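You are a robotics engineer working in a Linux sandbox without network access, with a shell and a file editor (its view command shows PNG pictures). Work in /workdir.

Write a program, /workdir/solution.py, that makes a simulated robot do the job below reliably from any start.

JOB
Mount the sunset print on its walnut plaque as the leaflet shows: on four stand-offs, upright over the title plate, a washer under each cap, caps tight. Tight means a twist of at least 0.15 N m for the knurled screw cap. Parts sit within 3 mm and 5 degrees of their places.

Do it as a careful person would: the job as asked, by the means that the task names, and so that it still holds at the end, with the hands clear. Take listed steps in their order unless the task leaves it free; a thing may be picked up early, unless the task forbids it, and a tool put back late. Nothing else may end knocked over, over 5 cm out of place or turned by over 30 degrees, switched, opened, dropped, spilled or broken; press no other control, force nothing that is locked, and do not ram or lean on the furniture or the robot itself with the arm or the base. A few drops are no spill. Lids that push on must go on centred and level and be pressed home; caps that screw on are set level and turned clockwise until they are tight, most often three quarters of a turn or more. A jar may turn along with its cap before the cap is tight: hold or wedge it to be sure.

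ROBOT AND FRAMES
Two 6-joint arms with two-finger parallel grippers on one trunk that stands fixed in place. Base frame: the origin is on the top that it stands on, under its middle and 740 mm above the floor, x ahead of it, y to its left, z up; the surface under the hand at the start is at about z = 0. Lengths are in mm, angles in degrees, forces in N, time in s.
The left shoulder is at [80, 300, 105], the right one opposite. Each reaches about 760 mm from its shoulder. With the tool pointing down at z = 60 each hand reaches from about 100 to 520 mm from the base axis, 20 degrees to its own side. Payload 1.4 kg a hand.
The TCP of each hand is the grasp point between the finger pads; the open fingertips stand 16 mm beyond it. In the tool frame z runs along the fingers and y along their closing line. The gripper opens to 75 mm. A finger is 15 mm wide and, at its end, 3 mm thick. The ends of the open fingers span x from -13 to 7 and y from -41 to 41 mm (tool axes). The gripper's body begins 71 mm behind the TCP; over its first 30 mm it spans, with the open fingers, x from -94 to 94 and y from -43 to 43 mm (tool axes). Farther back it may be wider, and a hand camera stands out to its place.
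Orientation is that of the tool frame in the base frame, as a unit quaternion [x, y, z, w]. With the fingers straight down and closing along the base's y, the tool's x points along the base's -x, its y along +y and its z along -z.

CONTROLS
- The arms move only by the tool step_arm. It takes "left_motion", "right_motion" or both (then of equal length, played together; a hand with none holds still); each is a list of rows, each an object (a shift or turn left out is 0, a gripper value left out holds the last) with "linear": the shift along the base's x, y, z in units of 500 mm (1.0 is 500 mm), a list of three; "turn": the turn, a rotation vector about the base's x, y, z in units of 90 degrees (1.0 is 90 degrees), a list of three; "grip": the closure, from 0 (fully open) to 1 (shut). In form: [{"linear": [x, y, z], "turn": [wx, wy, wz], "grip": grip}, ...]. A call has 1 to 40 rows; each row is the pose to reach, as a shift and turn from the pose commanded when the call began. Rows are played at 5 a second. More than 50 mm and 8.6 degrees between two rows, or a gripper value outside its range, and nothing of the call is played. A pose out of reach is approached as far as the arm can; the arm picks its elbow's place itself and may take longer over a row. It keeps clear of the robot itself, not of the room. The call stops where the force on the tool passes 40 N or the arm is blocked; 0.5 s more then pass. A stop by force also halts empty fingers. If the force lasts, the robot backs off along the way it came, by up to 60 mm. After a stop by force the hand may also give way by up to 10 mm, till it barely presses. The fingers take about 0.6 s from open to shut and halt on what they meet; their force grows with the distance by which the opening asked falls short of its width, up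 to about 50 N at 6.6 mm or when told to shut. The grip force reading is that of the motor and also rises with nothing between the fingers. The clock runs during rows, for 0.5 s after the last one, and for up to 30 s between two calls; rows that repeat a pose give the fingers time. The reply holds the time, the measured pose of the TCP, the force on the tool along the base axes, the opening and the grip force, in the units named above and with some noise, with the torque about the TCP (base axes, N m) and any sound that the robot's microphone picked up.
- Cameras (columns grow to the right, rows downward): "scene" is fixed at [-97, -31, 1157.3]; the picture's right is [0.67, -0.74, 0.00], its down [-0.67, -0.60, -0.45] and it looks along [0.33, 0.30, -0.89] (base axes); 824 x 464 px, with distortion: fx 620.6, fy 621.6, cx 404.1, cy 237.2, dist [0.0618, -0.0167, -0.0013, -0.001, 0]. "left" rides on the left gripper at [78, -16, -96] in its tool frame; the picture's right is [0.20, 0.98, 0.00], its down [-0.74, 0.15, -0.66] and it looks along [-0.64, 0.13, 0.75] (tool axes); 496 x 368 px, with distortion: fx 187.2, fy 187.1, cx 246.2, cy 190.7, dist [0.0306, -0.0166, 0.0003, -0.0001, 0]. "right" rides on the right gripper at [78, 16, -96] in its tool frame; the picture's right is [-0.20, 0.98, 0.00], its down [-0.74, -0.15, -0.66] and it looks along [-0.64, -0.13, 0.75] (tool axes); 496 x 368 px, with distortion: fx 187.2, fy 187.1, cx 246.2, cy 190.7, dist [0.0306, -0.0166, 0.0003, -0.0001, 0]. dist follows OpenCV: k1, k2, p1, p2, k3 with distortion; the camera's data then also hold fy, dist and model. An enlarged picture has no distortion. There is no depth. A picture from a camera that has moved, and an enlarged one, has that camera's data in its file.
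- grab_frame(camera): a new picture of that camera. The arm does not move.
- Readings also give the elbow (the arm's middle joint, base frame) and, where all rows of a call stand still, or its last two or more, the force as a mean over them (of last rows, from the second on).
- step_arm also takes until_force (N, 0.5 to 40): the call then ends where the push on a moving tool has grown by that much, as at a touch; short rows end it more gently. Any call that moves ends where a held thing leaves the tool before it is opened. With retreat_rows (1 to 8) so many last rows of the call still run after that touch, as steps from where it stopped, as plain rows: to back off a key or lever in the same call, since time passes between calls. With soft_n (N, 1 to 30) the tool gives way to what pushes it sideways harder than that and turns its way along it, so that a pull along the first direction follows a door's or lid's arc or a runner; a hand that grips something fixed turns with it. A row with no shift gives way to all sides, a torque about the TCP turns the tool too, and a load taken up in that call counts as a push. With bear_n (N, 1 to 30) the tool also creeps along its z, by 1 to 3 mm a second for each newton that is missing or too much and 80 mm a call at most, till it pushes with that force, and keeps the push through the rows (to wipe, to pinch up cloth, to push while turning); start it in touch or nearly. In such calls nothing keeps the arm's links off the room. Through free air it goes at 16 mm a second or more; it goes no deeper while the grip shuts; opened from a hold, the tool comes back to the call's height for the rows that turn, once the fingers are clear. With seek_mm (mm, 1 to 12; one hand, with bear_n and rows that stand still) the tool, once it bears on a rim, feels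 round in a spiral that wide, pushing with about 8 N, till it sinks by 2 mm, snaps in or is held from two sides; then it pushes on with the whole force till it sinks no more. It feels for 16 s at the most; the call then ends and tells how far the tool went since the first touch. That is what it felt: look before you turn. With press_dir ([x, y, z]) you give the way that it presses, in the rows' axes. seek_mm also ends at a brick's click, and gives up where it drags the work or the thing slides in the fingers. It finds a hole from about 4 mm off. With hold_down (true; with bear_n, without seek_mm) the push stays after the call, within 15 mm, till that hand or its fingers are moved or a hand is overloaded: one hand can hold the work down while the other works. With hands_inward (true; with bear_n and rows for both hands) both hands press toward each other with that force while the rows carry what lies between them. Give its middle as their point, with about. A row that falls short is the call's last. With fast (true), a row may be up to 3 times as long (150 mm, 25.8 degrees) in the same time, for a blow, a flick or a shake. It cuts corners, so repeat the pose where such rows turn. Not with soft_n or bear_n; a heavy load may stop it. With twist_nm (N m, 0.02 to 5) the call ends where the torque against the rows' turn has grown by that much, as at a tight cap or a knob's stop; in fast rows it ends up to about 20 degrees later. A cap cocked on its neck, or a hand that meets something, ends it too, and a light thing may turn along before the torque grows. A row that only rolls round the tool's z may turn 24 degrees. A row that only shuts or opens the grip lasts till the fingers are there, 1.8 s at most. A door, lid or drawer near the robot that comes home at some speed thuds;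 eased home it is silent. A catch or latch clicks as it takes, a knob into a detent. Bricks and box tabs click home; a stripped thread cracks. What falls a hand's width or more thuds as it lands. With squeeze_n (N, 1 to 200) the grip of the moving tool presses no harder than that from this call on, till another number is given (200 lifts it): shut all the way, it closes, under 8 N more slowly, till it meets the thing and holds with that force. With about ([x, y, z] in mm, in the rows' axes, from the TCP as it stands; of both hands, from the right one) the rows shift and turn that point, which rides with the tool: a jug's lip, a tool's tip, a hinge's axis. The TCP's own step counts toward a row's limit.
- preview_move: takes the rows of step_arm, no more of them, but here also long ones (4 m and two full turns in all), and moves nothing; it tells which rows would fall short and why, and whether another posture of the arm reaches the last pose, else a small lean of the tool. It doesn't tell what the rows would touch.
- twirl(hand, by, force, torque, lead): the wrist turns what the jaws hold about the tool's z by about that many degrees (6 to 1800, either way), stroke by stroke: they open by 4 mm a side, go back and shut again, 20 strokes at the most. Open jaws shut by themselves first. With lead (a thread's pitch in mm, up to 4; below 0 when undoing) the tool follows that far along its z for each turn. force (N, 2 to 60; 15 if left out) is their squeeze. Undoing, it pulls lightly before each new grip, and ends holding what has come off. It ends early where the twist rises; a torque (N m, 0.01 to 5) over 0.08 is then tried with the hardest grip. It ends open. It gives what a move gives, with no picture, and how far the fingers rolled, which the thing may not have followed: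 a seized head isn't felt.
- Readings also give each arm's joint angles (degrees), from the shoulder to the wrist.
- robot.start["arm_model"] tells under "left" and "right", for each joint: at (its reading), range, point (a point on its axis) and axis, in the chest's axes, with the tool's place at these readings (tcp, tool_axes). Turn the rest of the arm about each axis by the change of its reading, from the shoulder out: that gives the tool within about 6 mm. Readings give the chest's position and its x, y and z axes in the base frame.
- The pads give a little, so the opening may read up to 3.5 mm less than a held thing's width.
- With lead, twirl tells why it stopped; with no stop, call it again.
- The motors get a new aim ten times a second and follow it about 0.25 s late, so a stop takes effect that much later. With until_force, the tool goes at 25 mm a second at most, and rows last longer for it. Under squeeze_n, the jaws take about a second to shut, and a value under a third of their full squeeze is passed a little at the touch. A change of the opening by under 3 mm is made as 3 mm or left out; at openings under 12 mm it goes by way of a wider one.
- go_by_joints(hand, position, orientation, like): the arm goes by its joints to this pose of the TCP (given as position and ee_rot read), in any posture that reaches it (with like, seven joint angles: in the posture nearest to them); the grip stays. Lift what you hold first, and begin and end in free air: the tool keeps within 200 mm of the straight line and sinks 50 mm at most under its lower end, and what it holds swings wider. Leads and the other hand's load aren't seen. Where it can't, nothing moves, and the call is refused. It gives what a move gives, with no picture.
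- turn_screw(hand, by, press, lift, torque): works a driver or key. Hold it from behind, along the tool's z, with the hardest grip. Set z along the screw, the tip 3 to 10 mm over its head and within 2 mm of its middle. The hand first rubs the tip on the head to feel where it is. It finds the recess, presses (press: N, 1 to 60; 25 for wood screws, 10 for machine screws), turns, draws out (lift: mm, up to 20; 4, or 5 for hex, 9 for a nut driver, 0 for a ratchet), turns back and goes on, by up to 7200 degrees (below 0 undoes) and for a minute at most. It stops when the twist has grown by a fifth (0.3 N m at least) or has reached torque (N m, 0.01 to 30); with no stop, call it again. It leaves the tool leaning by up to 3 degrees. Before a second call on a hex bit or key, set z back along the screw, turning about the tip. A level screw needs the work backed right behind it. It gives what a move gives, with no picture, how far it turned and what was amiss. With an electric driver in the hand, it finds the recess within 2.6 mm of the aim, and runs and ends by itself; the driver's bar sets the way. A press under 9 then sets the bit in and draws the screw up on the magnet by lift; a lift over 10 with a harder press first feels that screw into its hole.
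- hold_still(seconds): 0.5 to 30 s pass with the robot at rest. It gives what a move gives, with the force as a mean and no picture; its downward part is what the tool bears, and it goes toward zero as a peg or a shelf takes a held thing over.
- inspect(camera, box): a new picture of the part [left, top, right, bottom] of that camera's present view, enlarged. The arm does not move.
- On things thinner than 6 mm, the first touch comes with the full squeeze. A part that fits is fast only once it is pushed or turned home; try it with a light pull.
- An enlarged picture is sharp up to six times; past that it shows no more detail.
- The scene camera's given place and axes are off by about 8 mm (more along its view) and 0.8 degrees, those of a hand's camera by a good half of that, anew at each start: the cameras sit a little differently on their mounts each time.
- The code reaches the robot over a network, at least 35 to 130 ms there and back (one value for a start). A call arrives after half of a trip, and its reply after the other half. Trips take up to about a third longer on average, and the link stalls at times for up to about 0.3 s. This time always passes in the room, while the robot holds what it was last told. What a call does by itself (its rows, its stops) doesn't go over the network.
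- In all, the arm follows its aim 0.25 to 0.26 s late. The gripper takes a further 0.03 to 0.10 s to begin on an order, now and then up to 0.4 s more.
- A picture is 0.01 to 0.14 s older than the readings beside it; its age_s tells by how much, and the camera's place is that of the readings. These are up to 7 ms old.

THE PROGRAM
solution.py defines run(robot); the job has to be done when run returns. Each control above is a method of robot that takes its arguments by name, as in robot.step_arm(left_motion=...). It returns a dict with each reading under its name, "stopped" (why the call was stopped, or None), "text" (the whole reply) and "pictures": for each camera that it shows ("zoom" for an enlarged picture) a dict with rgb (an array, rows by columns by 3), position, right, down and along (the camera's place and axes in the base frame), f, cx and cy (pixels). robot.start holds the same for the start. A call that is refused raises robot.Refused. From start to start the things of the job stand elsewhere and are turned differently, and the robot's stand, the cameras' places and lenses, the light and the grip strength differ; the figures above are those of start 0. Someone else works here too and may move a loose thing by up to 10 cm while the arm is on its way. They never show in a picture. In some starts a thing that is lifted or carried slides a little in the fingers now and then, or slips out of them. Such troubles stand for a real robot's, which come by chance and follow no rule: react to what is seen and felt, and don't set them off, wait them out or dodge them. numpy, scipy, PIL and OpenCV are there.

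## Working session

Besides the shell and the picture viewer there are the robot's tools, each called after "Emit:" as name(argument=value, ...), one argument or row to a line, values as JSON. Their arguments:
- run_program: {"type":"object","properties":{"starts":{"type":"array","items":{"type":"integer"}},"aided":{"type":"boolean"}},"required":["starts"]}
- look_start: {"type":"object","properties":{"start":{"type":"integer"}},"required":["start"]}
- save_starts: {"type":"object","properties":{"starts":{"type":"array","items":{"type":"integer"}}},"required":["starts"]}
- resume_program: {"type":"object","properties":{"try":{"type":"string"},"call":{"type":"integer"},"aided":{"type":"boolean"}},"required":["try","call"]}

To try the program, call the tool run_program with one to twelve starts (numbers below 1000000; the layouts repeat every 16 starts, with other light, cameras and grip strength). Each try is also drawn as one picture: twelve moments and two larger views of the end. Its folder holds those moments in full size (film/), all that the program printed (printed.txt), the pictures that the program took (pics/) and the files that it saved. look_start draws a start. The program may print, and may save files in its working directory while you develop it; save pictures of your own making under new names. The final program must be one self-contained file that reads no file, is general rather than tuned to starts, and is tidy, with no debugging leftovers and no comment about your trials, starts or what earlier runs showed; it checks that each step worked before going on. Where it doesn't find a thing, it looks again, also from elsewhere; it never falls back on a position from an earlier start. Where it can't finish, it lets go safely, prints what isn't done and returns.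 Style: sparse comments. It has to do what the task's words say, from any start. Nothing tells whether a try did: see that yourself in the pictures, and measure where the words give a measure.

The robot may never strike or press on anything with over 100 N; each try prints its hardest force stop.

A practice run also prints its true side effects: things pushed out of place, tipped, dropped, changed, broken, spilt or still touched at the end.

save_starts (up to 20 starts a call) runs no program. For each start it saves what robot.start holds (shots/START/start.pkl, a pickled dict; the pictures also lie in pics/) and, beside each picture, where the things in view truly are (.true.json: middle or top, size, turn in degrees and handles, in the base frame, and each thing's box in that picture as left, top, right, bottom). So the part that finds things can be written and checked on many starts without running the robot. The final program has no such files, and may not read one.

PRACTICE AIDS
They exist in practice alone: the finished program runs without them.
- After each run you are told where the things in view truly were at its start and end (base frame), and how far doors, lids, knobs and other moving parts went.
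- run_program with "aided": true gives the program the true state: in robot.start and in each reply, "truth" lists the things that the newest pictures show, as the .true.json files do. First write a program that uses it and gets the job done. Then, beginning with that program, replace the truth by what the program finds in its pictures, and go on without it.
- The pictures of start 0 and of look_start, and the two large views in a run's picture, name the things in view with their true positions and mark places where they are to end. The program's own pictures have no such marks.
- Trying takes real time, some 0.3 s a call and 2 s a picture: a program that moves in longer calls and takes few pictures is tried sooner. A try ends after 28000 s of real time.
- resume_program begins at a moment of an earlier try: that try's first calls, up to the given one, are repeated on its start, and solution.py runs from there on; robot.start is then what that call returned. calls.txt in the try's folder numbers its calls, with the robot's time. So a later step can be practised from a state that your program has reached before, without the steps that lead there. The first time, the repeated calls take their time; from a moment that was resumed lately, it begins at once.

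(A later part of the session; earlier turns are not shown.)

Emit:
run_program(
  starts=[64,65,67,68,69,70,72,73,74,75,78,79],
  aided=true,
)

```text
start 64: the program ran to its end; ended at 1143 s after 673 calls; force stops 0; side effects: none; picture: runs/026_start64/film.png
truly, at the start (base frame, mm): walnut plaque middle [299.0, 420.0, 25.0], turned -91.0 degrees; sunset metal print middle [376.0, 707.0, 41.0], turned -85.0 degrees; stand-off barrel middle [337.0, 209.0, 18.0], turned 7.0 degrees; nylon washer middle [266.0, 227.0, 19.0], turned -169.0 degrees; stand-off barrel middle [471.0, 286.0, 10.0], turned 172.0 degrees; nylon washer middle [277.0, 176.0, 19.0], turned -169.0 degrees; stand-off barrel middle [153.0, 254.0, 10.0], turned -2.0 degrees; nylon washer middle [287.0, 125.0, 19.0], turned -169.0 degrees; stand-off barrel middle [400.0, 12.0, 10.0], turned 48.0 degrees; nylon washer middle [297.0, 74.0, 19.0], turned -169.0 degrees; knurled screw cap middle [444.0, 546.0, 6.0], turned -31.0 degrees; knurled screw cap middle [158.0, 77.0, 6.0], turned -35.0 degrees; knurled screw cap middle [490.0, 138.0, 6.0], turned 176.0 degrees; hardware board middle [338.0, 162.0, 10.0], turned -79.0 degrees; window frame middle [463.0, -160.0, 14.0], turned -92.0 degrees; register board middle [298.0, -430.0, 15.0], turned -90.0 degrees
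truly, at the end (base frame, mm): walnut plaque middle [298.0, 417.0, 25.0], turned -91.0 degrees; sunset metal print middle [307.0, 417.0, 40.0], turned -91.0 degrees; stand-off barrel middle [354.0, 331.0, 29.0], turned 127.0 degrees; nylon washer middle [355.0, 502.0, 42.0], turned 158.0 degrees; stand-off barrel middle [258.0, 332.0, 29.0], turned -11.0 degrees; stand-off barrel middle [356.0, 502.0, 29.0], turned -58.0 degrees; nylon washer middle [256.0, 332.0, 42.0], turned -135.0 degrees; knurled screw cap middle [260.0, 504.0, 49.0], turned -69.0 degrees; knurled screw cap middle [353.0, 331.0, 49.0], turned -77.0 degrees; knurled screw cap middle [356.0, 503.0, 49.0], turned -113.0 degrees; knurled screw cap middle [257.0, 332.0, 49.0], turned 31.0 degrees; register board middle [298.0, -430.0, 15.0], turned -90.0 degrees; small photo panel middle [283.0, -710.0, 18.0], turned -93.0 degrees; panel rest middle [283.0, -710.0, 9.0], turned -90.0 degrees; small photo panel middle [283.0, -798.0, 18.0], turned -89.0 degrees; print rest middle [376.0, 707.0, 20.0], turned -88.0 degrees

start 65: the program ran to its end; ended at 1223 s after 680 calls; force stops 0; side effects: none; picture: runs/026_start65/film.png
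truly, at the start (base frame, mm): walnut plaque middle [270.0, 391.0, 25.0], turned -67.0 degrees; sunset metal print middle [385.0, 696.0, 41.0], turned -103.0 degrees; stand-off barrel middle [182.0, 163.0, 10.0], turned 97.0 degrees; nylon washer middle [265.0, 188.0, 19.0], turned -180.0 degrees; stand-off barrel middle [425.0, 186.0, 10.0], turned -90.0 degrees; nylon washer middle [265.0, 136.0, 19.0], turned -180.0 degrees; stand-off barrel middle [351.0, 99.0, 18.0], turned 166.0 degrees; nylon washer middle [265.0, 84.0, 19.0], turned -180.0 degrees; stand-off barrel middle [536.0, 185.0, 10.0], turned -151.0 degrees; nylon washer middle [265.0, 32.0, 19.0], turned -180.0 degrees; knurled screw cap middle [456.0, 332.0, 6.0], turned 3.0 degrees; knurled screw cap middle [197.0, -2.0, 6.0], turned 130.0 degrees; knurled screw cap middle [441.0, 79.0, 6.0], turned -69.0 degrees; knurled screw cap middle [370.0, 23.0, 14.0], turned -89.0 degrees; window frame middle [463.0, -210.0, 14.0], turned -92.0 degrees; transfer card middle [291.0, -205.0, 14.0], turned -87.0 degrees
truly, at the end (base frame, mm): walnut plaque middle [269.0, 390.0, 25.0], turned -67.0 degrees; sunset metal print middle [277.0, 393.0, 40.0], turned -68.0 degrees; nylon washer middle [199.0, 454.0, 42.0], turned 84.0 degrees; nylon washer middle [288.0, 490.0, 42.0], turned 125.0 degrees; knurled screw cap middle [354.0, 332.0, 49.0], turned 3.0 degrees; knurled screw cap middle [199.0, 454.0, 49.0], turned 61.0 degrees; knurled screw cap middle [265.0, 295.0, 49.0], turned 108.0 degrees; knurled screw cap middle [288.0, 491.0, 49.0], turned -174.0 degrees; register board middle [298.0, -480.0, 15.0], turned -90.0 degrees; small photo panel middle [283.0, -672.0, 18.0], turned -88.0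 degrees; small photo panel middle [283.0, -760.0, 18.0], turned -93.0 degrees; panel rest middle [283.0, -760.0, 9.0], turned -90.0 degrees; print rest middle [385.0, 696.0, 20.0], turned -106.0 degrees; small photo panel middle [283.0, -848.0, 18.0], turned -89.0 degrees; transfer card middle [291.0, -205.0, 14.0], turned -87.0 degrees

start 67: the program ran to its end; ended at 1232 s after 928 calls; force stops 0; side effects: none; picture: runs/026_start67/film.png
truly, at the start (base frame, mm): walnut plaque middle [188.0, 568.0, 25.0], turned -7.0 degrees; sunset metal print middle [212.0, 795.0, 41.0], turned -89.0 degrees; stand-off barrel middle [318.0, 310.0, 18.0], turned -57.0 degrees; nylon washer middle [253.0, 400.0, 19.0], turned -179.0 degrees; stand-off barrel middle [352.0, 587.0, 10.0], turned -111.0 degrees; nylon washer middle [254.0, 348.0, 19.0], turned -179.0 degrees; stand-off barrel middle [409.0, 171.0, 10.0], turned -129.0 degrees; nylon washer middle [255.0, 296.0, 19.0], turned -179.0 degrees; nylon washer middle [255.0, 244.0, 19.0], turned -179.0 degrees; knurled screw cap middle [407.0, 221.0, 10.0], turned 76.0 degrees; knurled screw cap middle [325.0, 228.0, 14.0], turned -118.0 degrees; knurled screw cap middle [297.0, 171.0, 6.0], turned -65.0 degrees; knurled screw cap middle [167.0, 267.0, 6.0], turned -64.0 degrees; hardware board middle [312.0, 323.0, 10.0], turned -89.0 degrees; leaflet middle [587.0, -330.0, 133.0], turned -90.0 degrees; register board middle [248.0, -330.0, 15.0], turned -90.0 degrees
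truly, at the end (base frame, mm): walnut plaque middle [188.0, 568.0, 25.0], turned -7.0 degrees; sunset metal print middle [189.0, 576.0, 40.0], turned -7.0 degrees; stand-off barrel middle [109.0, 634.0, 30.0], turned -161.0 degrees; stand-off barrel middle [268.0, 518.0, 29.0], turned 45.0 degrees; nylon washer middle [110.0, 634.0, 42.0], turned 88.0 degrees; stand-off barrel middle [98.0, 538.0, 29.0], turned -81.0 degrees; knurled screw cap middle [407.0, 221.0, 10.0], turned 76.0 degrees; knurled screw cap middle [269.0, 518.0, 49.0], turned 46.0 degrees; knurled screw cap middle [98.0, 539.0, 49.0], turned -143.0 degrees; knurled screw cap middle [167.0, 267.0, 6.0], turned -64.0 degrees; small photo panel middle [233.0, -522.0, 18.0], turned -88.0 degrees; small photo panel middle [233.0, -610.0, 18.0], turned -93.0 degrees; panel rest middle [233.0, -610.0, 9.0], turned -90.0 degrees; small photo panel middle [233.0, -698.0, 18.0], turned -89.0 degrees; register board middle [248.0, -330.0, 15.0], turned -90.0 degrees; print rest middle [212.0, 795.0, 20.0], turned -92.0 degrees
Not done: the caps (a pose is out of reach).

start 68: the program ran to its end; ended at 2223 s after 1596 calls; force stops 0; side effects: so cap1 is still touched; picture: runs/026_start68/film.png
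truly, at the start (base frame, mm): walnut plaque middle [222.0, 14.0, 25.0], turned -100.0 degrees; sunset metal print middle [252.0, 292.0, 41.0], turned -63.0 degrees; stand-off barrel middle [454.0, -143.0, 10.0], turned -46.0 degrees; nylon washer middle [265.0, -212.0, 19.0], turned -180.0 degrees; stand-off barrel middle [198.0, -181.0, 10.0], turned 153.0 degrees; nylon washer middle [265.0, -264.0, 19.0], turned -180.0 degrees; stand-off barrel middle [448.0, -327.0, 10.0], turned -127.0 degrees; nylon washer middle [265.0, -316.0, 19.0], turned -180.0 degrees; stand-off barrel middle [122.0, -417.0, 10.0], turned -115.0 degrees; nylon washer middle [265.0, -368.0, 19.0], turned -180.0 degrees; knurled screw cap middle [424.0, -80.0, 6.0], turned -139.0 degrees; knurled screw cap middle [340.0, -403.0, 10.0], turned -135.0 degrees; knurled screw cap middle [486.0, -102.0, 6.0], turned 89.0 degrees; knurled screw cap middle [544.0, -375.0, 6.0], turned -48.0 degrees; hardware board middle [323.0, -290.0, 10.0], turned -90.0 degrees; leaflet middle [621.0, -24.0, 133.0], turned -87.0 degrees
truly, at the end (base frame, mm): walnut plaque middle [221.0, 12.0, 25.0], turned -101.0 degrees; sunset metal print middle [231.0, 11.0, 40.0], turned -101.0 degrees; nylon washer middle [293.0, 87.0, 42.0], turned -150.0 degrees; nylon washer middle [198.0, 104.0, 42.0], turned 16.0 degrees; stand-off barrel middle [293.0, 86.0, 29.0], turned 48.0 degrees; knurled screw cap middle [167.0, -65.0, 49.0], turned 70.0 degrees; knurled screw cap middle [294.0, 88.0, 57.0], turned 168.0 degrees; knurled screw cap middle [198.0, 104.0, 49.0], turned -50.0 degrees; knurled screw cap middle [261.0, -83.0, 49.0], turned -23.0 degrees; print rest middle [252.0, 291.0, 20.0], turned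 -66.0 degrees; transfer card middle [291.0, -605.0, 14.0], turned -87.0 degrees; leaflet middle [621.0, -24.0, 133.0], turned -87.0 degrees; hardware board middle [317.0, -301.0, 10.0], turned -89.0 degrees; window frame middle [463.0, -610.0, 14.0], turned -92.0 degrees; register board middle [298.0, -880.0, 15.0], turned -90.0 degrees
ENOUGH real time is up 1596 80 min

start 69: the program ran to its end; ended at 1222 s after 791 calls; force stops 0; side effects: none; picture: runs/026_start69/film.png
truly, at the start (base frame, mm): walnut plaque middle [314.0, 430.0, 25.0], turned 10.0 degrees; sunset metal print middle [383.0, 711.0, 41.0], turned -59.0 degrees; stand-off barrel middle [163.0, 257.0, 10.0], turned -54.0 degrees; nylon washer middle [261.0, 235.0, 19.0], turned 178.0 degrees; stand-off barrel middle [460.0, 224.0, 10.0], turned -119.0 degrees; nylon washer middle [259.0, 183.0, 19.0], turned 178.0 degrees; stand-off barrel middle [338.0, 230.0, 18.0], turned -88.0 degrees; nylon washer middle [257.0, 131.0, 19.0], turned 178.0 degrees; stand-off barrel middle [383.0, 9.0, 10.0], turned -125.0 degrees; nylon washer middle [256.0, 79.0, 19.0], turned 178.0 degrees; knurled screw cap middle [459.0, 139.0, 6.0], turned -180.0 degrees; knurled screw cap middle [179.0, 178.0, 6.0], turned 98.0 degrees; knurled screw cap middle [152.0, 51.0, 6.0], turned -61.0 degrees; knurled screw cap middle [325.0, 6.0, 6.0], turned 14.0 degrees; window frame middle [463.0, -210.0, 14.0], turned -92.0 degrees; transfer card middle [291.0, -205.0, 14.0], turned -87.0 degrees
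truly, at the end (base frame, mm): walnut plaque middle [313.0, 429.0, 25.0], turned 10.0 degrees; sunset metal print middle [312.0, 438.0, 40.0], turned 10.0 degrees; stand-off barrel middle [387.0, 500.0, 29.0], turned -163.0 degrees; nylon washer middle [218.0, 469.0, 42.0], turned 55.0 degrees; nylon washer middle [388.0, 499.0, 42.0], turned 80.0 degrees; nylon washer middle [235.0, 375.0, 42.0], turned -65.0 degrees; stand-off barrel middle [405.0, 405.0, 29.0], turned -99.0 degrees; nylon washer middle [405.0, 406.0, 42.0], turned -140.0 degrees; knurled screw cap middle [218.0, 469.0, 49.0], turned -88.0 degrees; knurled screw cap middle [235.0, 375.0, 49.0], turned 119.0 degrees; knurled screw cap middle [388.0, 500.0, 49.0], turned -141.0 degrees; knurled screw cap middle [405.0, 406.0, 49.0], turned 66.0 degrees; register board middle [298.0, -480.0, 15.0], turned -90.0 degrees; small photo panel middle [283.0, -760.0, 18.0], turned -93.0 degrees; panel rest middle [283.0, -760.0, 9.0], turned -90.0 degrees; print rest middle [383.0, 711.0, 20.0], turned -62.0 degrees

start 70: the program ran to its end; ended at 803 s after 492 calls; force stops 0; side effects: none; picture: runs/026_start70/film.png
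truly, at the start (base frame, mm): walnut plaque middle [312.0, 536.0, 25.0], turned -106.0 degrees; sunset metal print middle [325.0, 828.0, 41.0], turned -48.0 degrees; stand-off barrel middle [88.0, 535.0, 10.0], turned -92.0 degrees; nylon washer middle [215.0, 338.0, 19.0], turned -180.0 degrees; stand-off barrel middle [399.0, 116.0, 10.0], turned -66.0 degrees; nylon washer middle [215.0, 286.0, 19.0], turned -180.0 degrees; stand-off barrel middle [261.0, 355.0, 18.0], turned -119.0 degrees; nylon washer middle [215.0, 234.0, 19.0], turned -180.0 degrees; stand-off barrel middle [319.0, 265.0, 18.0], turned -156.0 degrees; knurled screw cap middle [144.0, 316.0, 6.0], turned -111.0 degrees; knurled screw cap middle [467.0, 218.0, 6.0], turned 7.0 degrees; knurled screw cap middle [323.0, 327.0, 14.0], turned 36.0 degrees; hardware board middle [273.0, 260.0, 10.0], turned -90.0 degrees; leaflet middle [587.0, -330.0, 133.0], turned -90.0 degrees; register board middle [248.0, -330.0, 15.0], turned -90.0 degrees; window frame middle [413.0, -60.0, 14.0], turned -92.0 degrees
truly, at the end (base frame, mm): walnut plaque middle [312.0, 536.0, 25.0], turned -106.0 degrees; sunset metal print middle [319.0, 534.0, 40.0], turned -106.0 degrees; stand-off barrel middle [389.0, 603.0, 30.0], turned -39.0 degrees; nylon washer middle [389.0, 602.0, 42.0], turned -33.0 degrees; stand-off barrel middle [298.0, 629.0, 30.0], turned 124.0 degrees; nylon washer middle [297.0, 629.0, 42.0], turned 115.0 degrees; stand-off barrel middle [249.0, 464.0, 30.0], turned -122.0 degrees; nylon washer middle [250.0, 463.0, 42.0], turned -65.0 degrees; knurled screw cap middle [144.0, 316.0, 6.0], turned -111.0 degrees; knurled screw cap middle [270.0, 125.0, 6.0], turned -154.0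 degrees; knurled screw cap middle [467.0, 218.0, 6.0], turned 7.0 degrees; knurled screw cap middle [319.0, 326.0, 14.0], turned 37.0 degrees; small photo panel middle [233.0, -522.0, 18.0], turned -88.0 degrees; small photo panel middle [233.0, -610.0, 18.0], turned -93.0 degrees; panel rest middle [233.0, -610.0, 9.0], turned -90.0 degrees; small photo panel middle [233.0, -698.0, 18.0], turned -89.0 degrees
Not done: the washers, the caps (no washer can be seen and reached).

start 72: the program ran to its end; ended at 1247 s after 723 calls; force stops 0; side effects: none; picture: runs/026_start72/film.png
truly, at the start (base frame, mm): walnut plaque middle [282.0, 424.0, 25.0], turned -93.0 degrees; sunset metal print middle [286.0, 710.0, 41.0], turned -102.0 degrees; stand-off barrel middle [495.0, 168.0, 10.0], turned -119.0 degrees; nylon washer middle [265.0, 188.0, 19.0], turned -180.0 degrees; stand-off barrel middle [448.0, 316.0, 10.0], turned -61.0 degrees; nylon washer middle [265.0, 136.0, 19.0], turned -180.0 degrees; stand-off barrel middle [263.0, 265.0, 10.0], turned -138.0 degrees; nylon washer middle [265.0, 84.0, 19.0], turned -180.0 degrees; stand-off barrel middle [440.0, 29.0, 10.0], turned 76.0 degrees; nylon washer middle [265.0, 32.0, 19.0], turned -180.0 degrees; knurled screw cap middle [426.0, -41.0, 6.0], turned 144.0 degrees; knurled screw cap middle [453.0, 465.0, 6.0], turned -9.0 degrees; knurled screw cap middle [513.0, 104.0, 6.0], turned -41.0 degrees; knurled screw cap middle [121.0, 26.0, 6.0], turned -57.0 degrees; window frame middle [463.0, -210.0, 14.0], turned -92.0 degrees; transfer card middle [291.0, -205.0, 14.0], turned -87.0 degrees
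truly, at the end (base frame, mm): walnut plaque middle [280.0, 422.0, 25.0], turned -92.0 degrees; sunset metal print middle [289.0, 421.0, 40.0], turned -92.0 degrees; stand-off barrel middle [339.0, 505.0, 29.0], turned -54.0 degrees; stand-off barrel middle [237.0, 337.0, 29.0], turned 116.0 degrees; stand-off barrel middle [332.0, 334.0, 29.0], turned -156.0 degrees; nylon washer middle [236.0, 338.0, 42.0], turned -54.0 degrees; nylon washer middle [339.0, 505.0, 42.0], turned 142.0 degrees; knurled screw cap middle [244.0, 510.0, 49.0], turned 43.0 degrees; knurled screw cap middle [237.0, 338.0, 49.0], turned 0.0 degrees; knurled screw cap middle [333.0, 334.0, 49.0], turned -39.0 degrees; knurled screw cap middle [340.0, 506.0, 49.0], turned -41.0 degrees; register board middle [298.0, -480.0, 15.0], turned -90.0 degrees; small photo panel middle [283.0, -672.0, 18.0], turned -88.0 degrees; print rest middle [286.0, 711.0, 20.0], turned -105.0 degrees; small photo panel middle [283.0, -760.0, 18.0], turned -93.0 degrees; panel rest middle [283.0, -760.0, 9.0], turned -90.0 degrees

start 73: the program ran to its end; ended at 1176 s after 682 calls; force stops 0; side effects: none; picture: runs/026_start73/film.png
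truly, at the start (base frame, mm): walnut plaque middle [271.0, 398.0, 25.0], turned 110.0 degrees; sunset metal print middle [281.0, 694.0, 41.0], turned -81.0 degrees; stand-off barrel middle [516.0, 125.0, 10.0], turned -94.0 degrees; nylon washer middle [265.0, 188.0, 19.0], turned 180.0 degrees; stand-off barrel middle [132.0, 94.0, 10.0], turned 178.0 degrees; nylon washer middle [265.0, 136.0, 19.0], turned 180.0 degrees; stand-off barrel middle [459.0, 312.0, 10.0], turned -41.0 degrees; nylon washer middle [265.0, 84.0, 19.0], turned 180.0 degrees; stand-off barrel middle [202.0, 209.0, 10.0], turned -14.0 degrees; nylon washer middle [265.0, 32.0, 19.0], turned 180.0 degrees; knurled screw cap middle [469.0, 219.0, 6.0], turned 57.0 degrees; knurled screw cap middle [460.0, 102.0, 6.0], turned -69.0 degrees; knurled screw cap middle [160.0, -16.0, 6.0], turned -146.0 degrees; knurled screw cap middle [317.0, -2.0, 11.0], turned 95.0 degrees; window frame middle [463.0, -210.0, 14.0], turned -92.0 degrees; transfer card middle [291.0, -205.0, 14.0], turned -87.0 degrees
truly, at the end (base frame, mm): walnut plaque middle [267.0, 396.0, 25.0], turned 110.0 degrees; sunset metal print middle [260.0, 393.0, 40.0], turned 110.0 degrees; nylon washer middle [275.0, 490.0, 42.0], turned 142.0 degrees; stand-off barrel middle [275.0, 490.0, 29.0], turned 142.0 degrees; nylon washer middle [185.0, 457.0, 42.0], turned 121.0 degrees; knurled screw cap middle [244.0, 295.0, 49.0], turned 44.0 degrees; knurled screw cap middle [185.0, 457.0, 49.0], turned 178.0 degrees; knurled screw cap middle [334.0, 328.0, 49.0], turned -87.0 degrees; knurled screw cap middle [275.0, 490.0, 49.0], turned 177.0 degrees; register board middle [298.0, -480.0, 15.0], turned -90.0 degrees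; small photo panel middle [283.0, -672.0, 18.0], turned -88.0 degrees; print rest middle [281.0, 694.0, 20.0], turned -84.0 degrees; small photo panel middle [283.0, -760.0, 18.0], turned -93.0 degrees; panel rest middle [283.0, -760.0, 9.0], turned -90.0 degrees; small photo panel middle [283.0, -848.0, 18.0], turned -89.0 degrees; transfer card middle [291.0, -205.0, 14.0], turned -87.0 degrees

start 74: the program ran to its end; ended at 1211 s after 674 calls; force stops 0; side effects: none; picture: runs/026_start74/film.png
truly, at the start (base frame, mm): walnut plaque middle [316.0, 379.0, 25.0], turned -89.0 degrees; sunset metal print middle [418.0, 680.0, 41.0], turned -68.0 degrees; stand-off barrel middle [136.0, 249.0, 10.0], turned -135.0 degrees; nylon washer middle [328.0, 185.0, 19.0], turned 163.0 degrees; nylon washer middle [313.0, 135.0, 19.0], turned 163.0 degrees; stand-off barrel middle [396.0, 156.0, 18.0], turned 47.0 degrees; nylon washer middle [298.0, 86.0, 19.0], turned 163.0 degrees; stand-off barrel middle [450.0, 20.0, 10.0], turned -114.0 degrees; nylon washer middle [283.0, 36.0, 19.0], turned 163.0 degrees; knurled screw cap middle [496.0, 321.0, 6.0], turned -138.0 degrees; knurled screw cap middle [120.0, 111.0, 6.0], turned 72.0 degrees; knurled screw cap middle [208.0, 93.0, 6.0], turned -108.0 degrees; knurled screw cap middle [459.0, 256.0, 6.0], turned 59.0 degrees; window frame middle [463.0, -210.0, 14.0], turned -92.0 degrees; transfer card middle [291.0, -205.0, 14.0], turned -87.0 degrees; hardware board middle [361.0, 94.0, 10.0], turned -107.0 degrees
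truly, at the end (base frame, mm): walnut plaque middle [315.0, 378.0, 25.0], turned -89.0 degrees; sunset metal print middle [323.0, 377.0, 40.0], turned -89.0 degrees; stand-off barrel middle [373.0, 292.0, 29.0], turned -47.0 degrees; nylon washer middle [276.0, 291.0, 42.0], turned -170.0 degrees; stand-off barrel middle [277.0, 292.0, 29.0], turned -150.0 degrees; nylon washer middle [373.0, 293.0, 42.0], turned 12.0 degrees; stand-off barrel middle [371.0, 465.0, 29.0], turned -159.0 degrees; nylon washer middle [370.0, 464.0, 42.0], turned 162.0 degrees; knurled screw cap middle [370.0, 465.0, 49.0], turned 77.0 degrees; knurled screw cap middle [373.0, 293.0, 49.0], turned 145.0 degrees; knurled screw cap middle [274.0, 463.0, 49.0], turned 164.0 degrees; knurled screw cap middle [277.0, 291.0, 49.0], turned -123.0 degrees; register board middle [298.0, -480.0, 15.0], turned -90.0 degrees; small photo panel middle [283.0, -672.0, 18.0], turned -88.0 degrees; panel rest middle [283.0, -760.0, 9.0], turned -90.0 degrees; print rest middle [418.0, 680.0, 20.0], turned -71.0 degrees

start 75: the program ran to its end; ended at 1578 s after 939 calls; force stops 0; side effects: none; picture: runs/026_start75/film.png
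truly, at the start (base frame, mm): walnut plaque middle [285.0, 409.0, 25.0], turned 88.0 degrees; sunset metal print middle [353.0, 668.0, 41.0], turned -109.0 degrees; stand-off barrel middle [413.0, 516.0, 10.0], turned -30.0 degrees; nylon washer middle [256.0, 203.0, 19.0], turned -178.0 degrees; stand-off barrel middle [366.0, 119.0, 18.0], turned -99.0 degrees; nylon washer middle [257.0, 151.0, 19.0], turned -178.0 degrees; stand-off barrel middle [543.0, 75.0, 10.0], turned -11.0 degrees; nylon washer middle [259.0, 99.0, 19.0], turned -178.0 degrees; stand-off barrel middle [494.0, 45.0, 10.0], turned -138.0 degrees; nylon washer middle [261.0, 47.0, 19.0], turned -178.0 degrees; knurled screw cap middle [329.0, 24.0, 14.0], turned -52.0 degrees; knurled screw cap middle [448.0, 42.0, 6.0], turned 63.0 degrees; knurled screw cap middle [407.0, 194.0, 10.0], turned 106.0 degrees; knurled screw cap middle [122.0, 217.0, 6.0], turned 140.0 degrees; window frame middle [463.0, -210.0, 14.0], turned -92.0 degrees; transfer card middle [291.0, -205.0, 14.0], turned -87.0 degrees
truly, at the end (base frame, mm): walnut plaque middle [284.0, 409.0, 25.0], turned 89.0 degrees; sunset metal print middle [275.0, 408.0, 40.0], turned 89.0 degrees; stand-off barrel middle [229.0, 496.0, 29.0], turned -81.0 degrees; nylon washer middle [229.0, 496.0, 42.0], turned 145.0 degrees; nylon washer middle [325.0, 494.0, 42.0], turned 174.0 degrees; knurled screw cap middle [325.0, 494.0, 49.0], turned 104.0 degrees; knurled screw cap middle [225.0, 324.0, 49.0], turned -92.0 degrees; knurled screw cap middle [229.0, 496.0, 49.0], turned 79.0 degrees; knurled screw cap middle [321.0, 322.0, 49.0], turned -114.0 degrees; register board middle [298.0, -480.0, 15.0], turned -90.0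 degrees; small photo panel middle [283.0, -672.0, 18.0], turned -88.0 degrees; print rest middle [352.0, 666.0, 20.0], turned -112.0 degrees; small photo panel middle [283.0, -760.0, 18.0], turned -93.0 degrees; panel rest middle [283.0, -760.0, 9.0], turned -90.0 degrees; small photo panel middle [283.0, -848.0, 18.0], turned -89.0 degrees; transfer card middle [291.0, -205.0, 14.0], turned -87.0 degrees

start 78: the program ran to its end; ended at 1053 s after 612 calls; force stops 0; side effects: none; picture: runs/026_start78/film.png
truly, at the start (base frame, mm): walnut plaque middle [303.0, 537.0, 25.0], turned -172.0 degrees; sunset metal print middle [280.0, 812.0, 41.0], turned -73.0 degrees; stand-off barrel middle [410.0, 381.0, 10.0], turned 150.0 degrees; nylon washer middle [206.0, 336.0, 19.0], turned 179.0 degrees; stand-off barrel middle [248.0, 233.0, 18.0], turned 158.0 degrees; nylon washer middle [205.0, 284.0, 19.0], turned 179.0 degrees; stand-off barrel middle [413.0, 251.0, 10.0], turned 117.0 degrees; nylon washer middle [204.0, 232.0, 19.0], turned 179.0 degrees; stand-off barrel middle [72.0, 103.0, 10.0], turned -164.0 degrees; knurled screw cap middle [413.0, 169.0, 6.0], turned -74.0 degrees; knurled screw cap middle [343.0, 387.0, 6.0], turned 87.0 degrees; hardware board middle [262.0, 257.0, 10.0], turned -91.0 degrees; leaflet middle [587.0, -330.0, 133.0], turned -90.0 degrees; register board middle [248.0, -330.0, 15.0], turned -90.0 degrees; leaflet middle [578.0, 462.0, 133.0], turned -89.0 degrees; window frame middle [413.0, -60.0, 14.0], turned -92.0 degrees
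truly, at the end (base frame, mm): walnut plaque middle [301.0, 533.0, 25.0], turned -172.0 degrees; sunset metal print middle [303.0, 525.0, 40.0], turned -172.0 degrees; stand-off barrel middle [211.0, 560.0, 29.0], turned 125.0 degrees; nylon washer middle [211.0, 560.0, 42.0], turned -117.0 degrees; stand-off barrel middle [224.0, 465.0, 29.0], turned 140.0 degrees; nylon washer middle [224.0, 465.0, 42.0], turned 132.0 degrees; stand-off barrel middle [381.0, 585.0, 29.0], turned 152.0 degrees; nylon washer middle [380.0, 584.0, 42.0], turned -53.0 degrees; knurled screw cap middle [224.0, 465.0, 49.0], turned -175.0 degrees; knurled screw cap middle [394.0, 489.0, 49.0], turned 168.0 degrees; knurled screw cap middle [211.0, 560.0, 49.0], turned 10.0 degrees; knurled screw cap middle [136.0, 253.0, 6.0], turned -92.0 degrees; small photo panel middle [233.0, -522.0, 18.0], turned -88.0 degrees; small photo panel middle [233.0, -610.0, 18.0], turned -93.0 degrees; panel rest middle [233.0, -610.0, 9.0], turned -90.0 degrees; small photo panel middle [233.0, -698.0, 18.0], turned -89.0 degrees
Not done: the caps (no clear path).

start 79: the program ran to its end; ended at 1386 s after 790 calls; force stops 0; side effects: none; picture: runs/026_start79/film.png
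truly, at the start (base frame, mm): walnut plaque middle [293.0, 110.0, 25.0], turned -80.0 degrees; sunset metal print middle [245.0, 374.0, 41.0], turned -83.0 degrees; stand-off barrel middle [157.0, -189.0, 10.0], turned 10.0 degrees; nylon washer middle [270.0, -109.0, 19.0], turned -180.0 degrees; stand-off barrel middle [402.0, -257.0, 18.0], turned 71.0 degrees; nylon washer middle [270.0, -161.0, 19.0], turned -180.0 degrees; stand-off barrel middle [450.0, -72.0, 10.0], turned -29.0 degrees; nylon washer middle [270.0, -213.0, 19.0], turned -180.0 degrees; stand-off barrel middle [442.0, -26.0, 10.0], turned -40.0 degrees; nylon washer middle [270.0, -265.0, 19.0], turned -180.0 degrees; knurled screw cap middle [459.0, -132.0, 6.0], turned -14.0 degrees; knurled screw cap middle [474.0, -234.0, 6.0], turned -124.0 degrees; knurled screw cap middle [246.0, -354.0, 6.0], turned -64.0 degrees; knurled screw cap middle [199.0, -192.0, 6.0], turned 104.0 degrees; hardware board middle [328.0, -187.0, 10.0], turned -90.0 degrees; print rest middle [245.0, 374.0, 20.0], turned -86.0 degrees
truly, at the end (base frame, mm): walnut plaque middle [295.0, 111.0, 25.0], turned -80.0 degrees; sunset metal print middle [303.0, 112.0, 40.0], turned -80.0 degrees; nylon washer middle [335.0, 206.0, 42.0], turned -159.0 degrees; stand-off barrel middle [242.0, 189.0, 29.0], turned -21.0 degrees; nylon washer middle [241.0, 189.0, 42.0], turned 105.0 degrees; knurled screw cap middle [241.0, 190.0, 49.0], turned -79.0 degrees; knurled screw cap middle [336.0, 206.0, 49.0], turned -172.0 degrees; transfer card middle [291.0, -505.0, 14.0], turned -87.0 degrees; print rest middle [246.0, 373.0, 20.0], turned -86.0 degrees; register board middle [298.0, -780.0, 15.0], turned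 -90.0 degrees; window frame middle [463.0, -510.0, 14.0], turned -92.0 degrees
```

```bash
cd /workdir; for s in 64 65 67 68 69 70 72 73 74 75 78 79; do echo "--- $s"; grep -nE "^==|END|SETBACK|ENOUGH|Not done|^  !|^  ~" runs/026_start$s/dbg.txt | cut -c1-190 | head -32; done
```

```text
--- 64
1:== Survey call 0 cpu 1 real 0.0
6:== Hardware call 23 cpu 9 real 1.0
69:== Mounting call 125 cpu 16 real 4.0
136:== Hardware call 191 cpu 29 real 6.8
140:SETBACK the fingers missed the washer ['step', 'pick']
214:== Caps call 309 cpu 43 real 10.7
246:  ! 380 step_arm stopped in row 7 (left hand): the torque grew by the amount asked; the commanded pose is now the measured one []
290:  ! 469 step_arm stopped in row 9 (left hand): the torque grew by the amount asked; the commanded pose is now the measured one []
333:  ! 556 step_arm stopped in row 9 (left hand): the torque grew by the amount asked; the commanded pose is now the measured one []
393:  ! 662 step_arm stopped in row 8 (left hand): the torque grew by the amount asked; the commanded pose is now the measured one []
400:END 673 44.1 min cpu 59
--- 65
1:== Survey call 0 cpu 1 real 0.0
6:== Hardware call 23 cpu 8 real 0.9
82:== Mounting call 168 cpu 25 real 5.5
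108:== Hardware call 213 cpu 35 real 8.2
184:== Caps call 321 cpu 46 real 11.9
214:  ! 395 step_arm stopped in row 8 (left hand): the torque grew by the amount asked; the commanded pose is now the measured one []
228:  ! 416 step_arm stopped in row 4 (left hand): the torque grew by the amount asked; the commanded pose is now the measured one []
262:  ! 487 step_arm stopped in row 7 (left hand): the torque grew by the amount asked; the commanded pose is now the measured one []
270:  ! 504 step_arm stopped in row 4 (left hand): the torque grew by the amount asked; the commanded pose is now the measured one []
309:  ! 584 step_arm stopped in row 10 (left hand): the torque grew by the amount asked; the commanded pose is now the measured one []
347:  ! 664 step_arm stopped in row 10 (left hand): the torque grew by the amount asked; the commanded pose is now the measured one []
359:END 680 49.5 min cpu 62
--- 67
1:== Survey call 0 cpu 1 real 0.0
6:== Hardware call 43 cpu 10 real 1.2
79:== Mounting call 188 cpu 18 real 5.3
110:== Hardware call 263 cpu 28 real 10.0
188:== Caps call 473 cpu 39 real 15.4
191:  ! 477 step_arm None ["left hand out of reach, approached as far as the arm can: row 3 (row 3: the arm would meet the robot's body; short by 5.0 mm and 1.0 degrees)"]
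192:  ! 479 step_arm None ["left hand out of reach, approached as far as the arm can: row 1 (row 1: the arm would meet the robot's body; short by 7.0 mm and 1.0 degrees)"]
193:  ! 481 step_arm None ["left hand out of reach, approached as far as the arm can: row 1 (row 1: the arm would meet the robot's body; short by 7.0 mm and 2.0 degrees)"]
194:  ! 483 step_arm None ["left hand out of reach, approached as far as the arm can: row 1 (row 1: the arm would meet the robot's body; short by 10.0 mm and 2.0 degrees)"]
195:  ! 485 step_arm None ["left hand out of reach, approached as far as the arm can: row 1 (row 1: the arm would meet the robot's body; short by 10.0 mm and 2.0 degrees)"]
196:  ! 487 step_arm None ["left hand out of reach, approached as far as the arm can: row 1 (row 1: the arm would meet the robot's body; short by 10.0 mm and 2.0 degrees)"]
197:  ! 489 step_arm None ["left hand out of reach, approached as far as the arm can: row 1 (row 1: the arm would meet the robot's body; short by 10.0 mm and 1.0 degrees)"]
198:SETBACK a pose is out of reach ['step', 'pick', 'slide', 'follow', 'play']
228:  ! 594 step_arm stopped in row 9 (left hand): the torque grew by the amount asked; the commanded pose is now the measured one []
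238:SETBACK the cap is not where it was ['step', 'pick', 'examine']
241:SETBACK the cap is not where it was ['step', 'pick', 'examine']
245:SETBACK the cap is not where it was ['step', 'pick', 'examine']
280:  ! 741 step_arm stopped in row 10 (left hand): the torque grew by the amount asked; the commanded pose is now the measured one []
293:  ! 759 step_arm None ["left hand out of reach, approached as far as the arm can: row 16 (row 16: the arm would meet the robot's body; short by 4.0 mm and 1.0 degrees)"]
295:  ! 763 step_arm None ["left hand out of reach, approached as far as the arm can: row 2 (row 2: the arm would meet the robot's body; short by 10.0 mm and 1.0 degrees)"]
296:  ! 765 step_arm None ["left hand out of reach, approached as far as the arm can: row 1 (row 1: the arm would meet the robot's body; short by 14.0 mm and 2.0 degrees)"]
297:  ! 767 step_arm None ["left hand out of reach, approached as far as the arm can: row 1 (row 1: the arm would meet the robot's body; short by 19.0 mm and 3.0 degrees)"]
298:  ! 769 step_arm None ["left hand out of reach, approached as far as the arm can: row 1 (row 1: the arm would meet the robot's body; short by 20.0 mm and 3.0 degrees)"]
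299:  ! 771 step_arm None ["left hand out of reach, approached as far as the arm can: row 1 (row 1: the arm would meet the robot's body; short by 19.0 mm and 4.0 degrees)"]
300:  ! 773 step_arm None ["left hand out of reach, approached as far as the arm can: row 1 (row 1: the arm would meet the robot's body; short by 18.0 mm and 4.0 degrees)"]
301:  ! 775 step_arm None ["left hand out of reach, approached as far as the arm can: row 1 (row 1: the arm would meet the robot's body; short by 5.0 mm and 1.0 degrees)"]
302:SETBACK a pose is out of reach ['step', 'pick', 'slide', 'follow', 'play']
305:  ! 782 step_arm None ["left hand out of reach, approached as far as the arm can: row 1 (row 1: the arm would meet the robot's body; short by 3.0 mm and 2.0 degrees)"]
306:  ! 784 step_arm None ["left hand out of reach, approached as far as the arm can: row 1 (row 1: the arm would meet the robot's body; short by 16.0 mm and 2.0 degrees)"]
307:  ! 786 step_arm None ["left hand out of reach, approached as far as the arm can: row 1 (row 1: the arm would meet the robot's body; short by 25.0 mm and 4.0 degrees)"]
308:  ! 788 step_arm None ["left hand out of reach, approached as far as the arm can: row 1 (row 1: the arm would meet the robot's body; short by 24.0 mm and 4.0 degrees)"]
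309:  ! 790 step_arm None ["left hand out of reach, approached as far as the arm can: row 1 (row 1: the arm would meet the robot's body; short by 24.0 mm and 5.0 degrees)"]
--- 68
1:== Survey call 0 cpu 1 real 0.0
6:== Hardware call 21 cpu 8 real 0.9
82:== Mounting call 153 cpu 25 real 5.2
100:== Hardware call 186 cpu 34 real 6.9
159:SETBACK the washer does not go on the stud ['step', 'seat']
211:SETBACK the washer does not go on the stud ['step', 'seat']
271:SETBACK the washer does not go on the stud ['step', 'seat']
306:SETBACK the fingers missed the washer ['step', 'pick']
362:SETBACK a part cannot be grasped ['step', 'pick']
387:== Caps call 631 cpu 63 real 22.7
431:  ! 736 step_arm stopped in row 10 (right hand): the torque grew by the amount asked; the commanded pose is now the measured one []
477:  ! 829 step_arm stopped in row 7 (right hand): the torque grew by the amount asked; the commanded pose is now the measured one []
531:  ! 958 step_arm stopped in row 10 (right hand): the torque grew by the amount asked; the commanded pose is now the measured one []
540:  ! 972 step_arm stopped in row 4 (right hand): the torque grew by the amount asked; the commanded pose is now the measured one []
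549:SETBACK the cap is not where it was ['step', 'pick', 'examine']
613:SETBACK the cap does not go on the stud ['step', 'seat']
665:SETBACK the cap does not go on the stud ['step', 'seat']
715:SETBACK the cap does not go on the stud ['step', 'seat']
769:SETBACK the cap does not go on the stud ['step', 'seat']
798:SETBACK the cap has turned in the fingers ['step', 'seat']
850:SETBACK the cap does not go on the stud ['step', 'seat']
867:SETBACK the cap has turned in the fingers ['step', 'seat']
883:ENOUGH real time is up 1596 80 min
884:END 1596 80.1 min cpu 112
--- 69
1:== Survey call 0 cpu 1 real 0.0
6:== Hardware call 28 cpu 8 real 1.0
45:  ! 98 step_arm None ["left hand out of reach, approached as far as the arm can: row 2 (row 2: the arm would meet the robot's body; short by 6.0 mm and 1.0 degrees)"]
46:  ! 100 step_arm None ["left hand out of reach, approached as far as the arm can: row 1 (row 1: the arm would meet the robot's body; short by 11.0 mm and 4.0 degrees)"]
47:  ! 102 step_arm None ["left hand out of reach, approached as far as the arm can: row 1 (row 1: the arm would meet the robot's body; short by 14.0 mm and 4.0 degrees)"]
48:  ! 104 step_arm None ["left hand out of reach, approached as far as the arm can: row 1 (row 1: the arm would meet the robot's body; short by 14.0 mm and 4.0 degrees)"]
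49:  ! 106 step_arm None ["left hand out of reach, approached as far as the arm can: row 1 (row 1: the arm would meet the robot's body; short by 14.0 mm and 4.0 degrees)"]
50:  ! 108 step_arm None ["left hand out of reach, approached as far as the arm can: row 1 (row 1: the arm would meet the robot's body; short by 13.0 mm and 4.0 degrees)"]
51:  ! 110 step_arm None ["left hand out of reach, approached as far as the arm can: row 1 (row 1: the arm would meet the robot's body; short by 13.0 mm and 1.0 degrees)"]
52:  ! 112 step_arm None ["left hand out of reach, approached as far as the arm can: row 1 (row 1: the arm would meet the robot's body; short by 30.0 mm and 3.0 degrees)"]
53:  ! 114 step_arm None ["left hand out of reach, approached as far as the arm can: row 1 (row 1: the arm would meet the robot's body; short by 34.0 mm and 4.0 degrees)"]
54:SETBACK a pose is out of reach ['step', 'pick', 'slide', 'adjust', 'jog', 'play']
90:== Mounting call 182 cpu 18 real 4.8
108:== Hardware call 215 cpu 26 real 6.5
129:SETBACK the fingers missed the washer ['step', 'pick']
199:== Caps call 356 cpu 41 real 11.2
243:  ! 463 step_arm stopped in row 9 (left hand): the torque grew by the amount asked; the commanded pose is now the measured one []
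283:  ! 558 step_arm stopped in row 10 (left hand): the torque grew by the amount asked; the commanded pose is now the measured one []
321:  ! 652 step_arm stopped in row 9 (left hand): the torque grew by the amount asked; the commanded pose is now the measured one []
370:  ! 769 step_arm stopped in row 9 (left hand): the torque grew by the amount asked; the commanded pose is now the measured one []
378:END 791 43.4 min cpu 57
--- 70
1:== Survey call 0 cpu 1 real 0.0
7:== Hardware call 23 cpu 11 real 1.1
72:== Mounting call 121 cpu 22 real 4.1
90:== Hardware call 151 cpu 28 real 5.6
127:  ! 205 step_arm None ["left hand out of reach, approached as far as the arm can: row 3 (row 3: the arm would meet the robot's body; short by 3.0 mm and 0.0 degrees)"]
128:  ! 207 step_arm None ["left hand out of reach, approached as far as the arm can: row 1 (row 1: the arm would meet the robot's body; short by 8.0 mm and 1.0 degrees)"]
129:  ! 209 step_arm None ["left hand out of reach, approached as far as the arm can: row 1 (row 1: the arm would meet the robot's body; short by 10.0 mm and 1.0 degrees)"]
130:  ! 211 step_arm None ["left hand out of reach, approached as far as the arm can: row 1 (row 1: the arm would meet the robot's body; short by 12.0 mm and 1.0 degrees)"]
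131:  ! 213 step_arm None ["left hand out of reach, approached as far as the arm can: row 1 (row 1: the arm would meet the robot's body; short by 13.0 mm and 2.0 degrees)"]
132:  ! 215 step_arm None ["left hand out of reach, approached as far as the arm can: row 1 (row 1: the arm would meet the robot's body; short by 16.0 mm and 2.0 degrees)"]
134:SETBACK the fingers missed the washer ['step', 'pick']
169:  ! 289 step_arm stopped in row 6 (left hand): the held thing left the tool; the commanded pose is now the measured one []
170:SETBACK stopped in row 6 (left hand): the held thing left the tool; the commanded pose is now the measured one ['step', 'seat', 'line_up', 'adjust', 'jog', 'play']
173:SETBACK no washer can be seen and reached ['step', 'pick']
175:SETBACK no washer can be seen and reached ['step', 'pick']
177:SETBACK no washer can be seen and reached ['step', 'pick']
179:SETBACK no washer can be seen and reached ['step', 'pick']
181:SETBACK no washer can be seen and reached ['step', 'pick']
183:SETBACK no washer can be seen and reached ['step', 'pick']
185:SETBACK no washer can be seen and reached ['step', 'pick']
187:SETBACK no washer can be seen and reached ['step', 'pick']
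189:SETBACK no washer can be seen and reached ['step', 'pick']
190:Not done: the washers, the caps (no washer can be seen and reached).
191:END 492 16.6 min cpu 93
--- 72
1:== Survey call 0 cpu 1 real 0.0
6:== Hardware call 35 cpu 9 real 1.1
75:== Mounting call 144 cpu 17 real 4.6
133:== Hardware call 226 cpu 31 real 8.2
217:== Caps call 350 cpu 42 real 12.4
250:  ! 434 step_arm stopped in row 9 (left hand): the torque grew by the amount asked; the commanded pose is now the measured one []
289:  ! 521 step_arm stopped in row 9 (left hand): the torque grew by the amount asked; the commanded pose is now the measured one []
339:  ! 618 step_arm stopped in row 10 (left hand): the torque grew by the amount asked; the commanded pose is now the measured one []
386:  ! 712 step_arm stopped in row 9 (left hand): the torque grew by the amount asked; the commanded pose is now the measured one []
393:END 723 45.4 min cpu 56
--- 73
1:== Survey call 0 cpu 1 real 0.0
6:== Hardware call 27 cpu 9 real 1.0
79:== Mounting call 142 cpu 18 real 4.2
120:== Hardware call 197 cpu 30 real 6.7
125:  ! 207 step_arm stopped in row 3 (left hand): the held thing left the tool; the commanded pose is now the measured one []
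126:SETBACK stopped in row 3 (left hand): the held thing left the tool; the commanded pose is now the measured one ['step', 'pick', 'rise', 'follow', 'play']
183:SETBACK the fingers missed the washer ['step', 'pick']
209:== Caps call 337 cpu 52 real 11.4
241:  ! 407 step_arm stopped in row 10 (left hand): the torque grew by the amount asked; the commanded pose is now the measured one []
276:  ! 489 step_arm stopped in row 9 (left hand): the torque grew by the amount asked; the commanded pose is now the measured one []
319:  ! 575 step_arm stopped in row 12 (left hand): the torque grew by the amount asked; the commanded pose is now the measured one []
328:SETBACK the cap is not where it was ['step', 'pick', 'examine']
331:SETBACK the cap is not where it was ['step', 'pick', 'examine']
334:SETBACK the cap is not where it was ['step', 'pick', 'examine']
364:  ! 672 step_arm stopped in row 10 (left hand): the torque grew by the amount asked; the commanded pose is now the measured one []
370:END 682 42.0 min cpu 79
--- 74
1:== Survey call 0 cpu 1 real 0.0
6:== Hardware call 23 cpu 8 real 1.0
79:== Mounting call 159 cpu 24 real 5.4
103:== Hardware call 202 cpu 35 real 8.4
175:== Caps call 312 cpu 46 real 12.0
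204:  ! 379 step_arm stopped in row 10 (left hand): the torque grew by the amount asked; the commanded pose is now the measured one []
257:  ! 487 step_arm stopped in row 10 (left hand): the torque grew by the amount asked; the commanded pose is now the measured one []
295:  ! 572 step_arm stopped in row 10 (left hand): the torque grew by the amount asked; the commanded pose is now the measured one []
330:  ! 653 step_arm stopped in row 9 (left hand): the torque grew by the amount asked; the commanded pose is now the measured one []
337:END 674 44.9 min cpu 61
--- 75
1:== Survey call 0 cpu 1 real 0.0
6:== Hardware call 23 cpu 8 real 1.0
71:== Mounting call 142 cpu 18 real 4.9
95:== Hardware call 187 cpu 30 real 7.8
152:SETBACK the fingers missed the washer ['step', 'pick']
178:== Caps call 308 cpu 43 real 12.0
213:  ! 398 step_arm stopped in row 7 (left hand): the torque grew by the amount asked; the commanded pose is now the measured one []
249:  ! 477 step_arm stopped in row 12 (left hand): the torque grew by the amount asked; the commanded pose is now the measured one []
280:SETBACK the cap is not on its stud ['step', 'check', 'missing']
285:SETBACK the cap is not where it was ['step', 'pick', 'examine']
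307:SETBACK the cap is not on its stud ['step', 'check', 'missing']
344:  ! 664 step_arm stopped in row 10 (left hand): the torque grew by the amount asked; the commanded pose is now the measured one []
408:SETBACK the plaque is not where it was ['step', 'check', 'level', 'sight']
450:  ! 927 step_arm stopped in row 4 (left hand): the torque grew by the amount asked; the commanded pose is now the measured one []
458:END 939 58.9 min cpu 100
--- 78
1:== Survey call 0 cpu 1 real 0.0
7:== Hardware call 23 cpu 10 real 1.1
82:== Mounting call 144 cpu 23 real 5.0
138:== Hardware call 206 cpu 32 real 7.3
215:== Caps call 327 cpu 46 real 11.3
246:  ! 404 step_arm stopped in row 9 (left hand): the torque grew by the amount asked; the commanded pose is now the measured one []
300:  ! 509 step_arm stopped in row 9 (left hand): the torque grew by the amount asked; the commanded pose is now the measured one []
339:  ! 595 step_arm stopped in row 8 (left hand): the torque grew by the amount asked; the commanded pose is now the measured one []
348:SETBACK no clear path ['step', 'pick', 'travel']
349:  ! 610 step_arm None ["left hand out of reach, approached as far as the arm can: row 3 (row 3: the arm would meet the robot's body; short by 7.0 mm and 0.0 degrees)"]
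351:SETBACK no clear path ['step', 'pick', 'travel']
353:SETBACK no clear path ['step', 'pick', 'travel']
355:SETBACK no clear path ['step', 'pick', 'travel']
357:SETBACK no clear path ['step', 'pick', 'travel']
359:SETBACK no clear path ['step', 'pick', 'travel']
361:SETBACK no clear path ['step', 'pick', 'travel']
363:SETBACK no clear path ['step', 'pick', 'travel']
365:SETBACK no clear path ['step', 'pick', 'travel']
367:SETBACK no clear path ['step', 'pick', 'travel']
369:SETBACK no clear path ['step', 'pick', 'travel']
370:Not done: the caps (no clear path).
371:END 612 35.4 min cpu 64
--- 79
1:== Survey call 0 cpu 1 real 0.0
6:== Hardware call 23 cpu 8 real 1.0
86:== Mounting call 160 cpu 18 real 5.5
137:== Hardware call 230 cpu 30 real 8.2
224:== Caps call 356 cpu 42 real 12.6
253:  ! 427 step_arm stopped in row 10 (right hand): the torque grew by the amount asked; the commanded pose is now the measured one []
262:SETBACK the cap is not where it was ['step', 'pick', 'examine']
293:  ! 529 step_arm stopped in row 11 (left hand): the torque grew by the amount asked; the commanded pose is now the measured one []
332:  ! 616 step_arm stopped in row 11 (left hand): the torque grew by the amount asked; the commanded pose is now the measured one []
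380:SETBACK the cap does not go on the stud ['step', 'seat']
406:  ! 778 step_arm stopped in row 10 (left hand): the torque grew by the amount asked; the commanded pose is now the measured one []
414:END 790 51.1 min cpu 61
```

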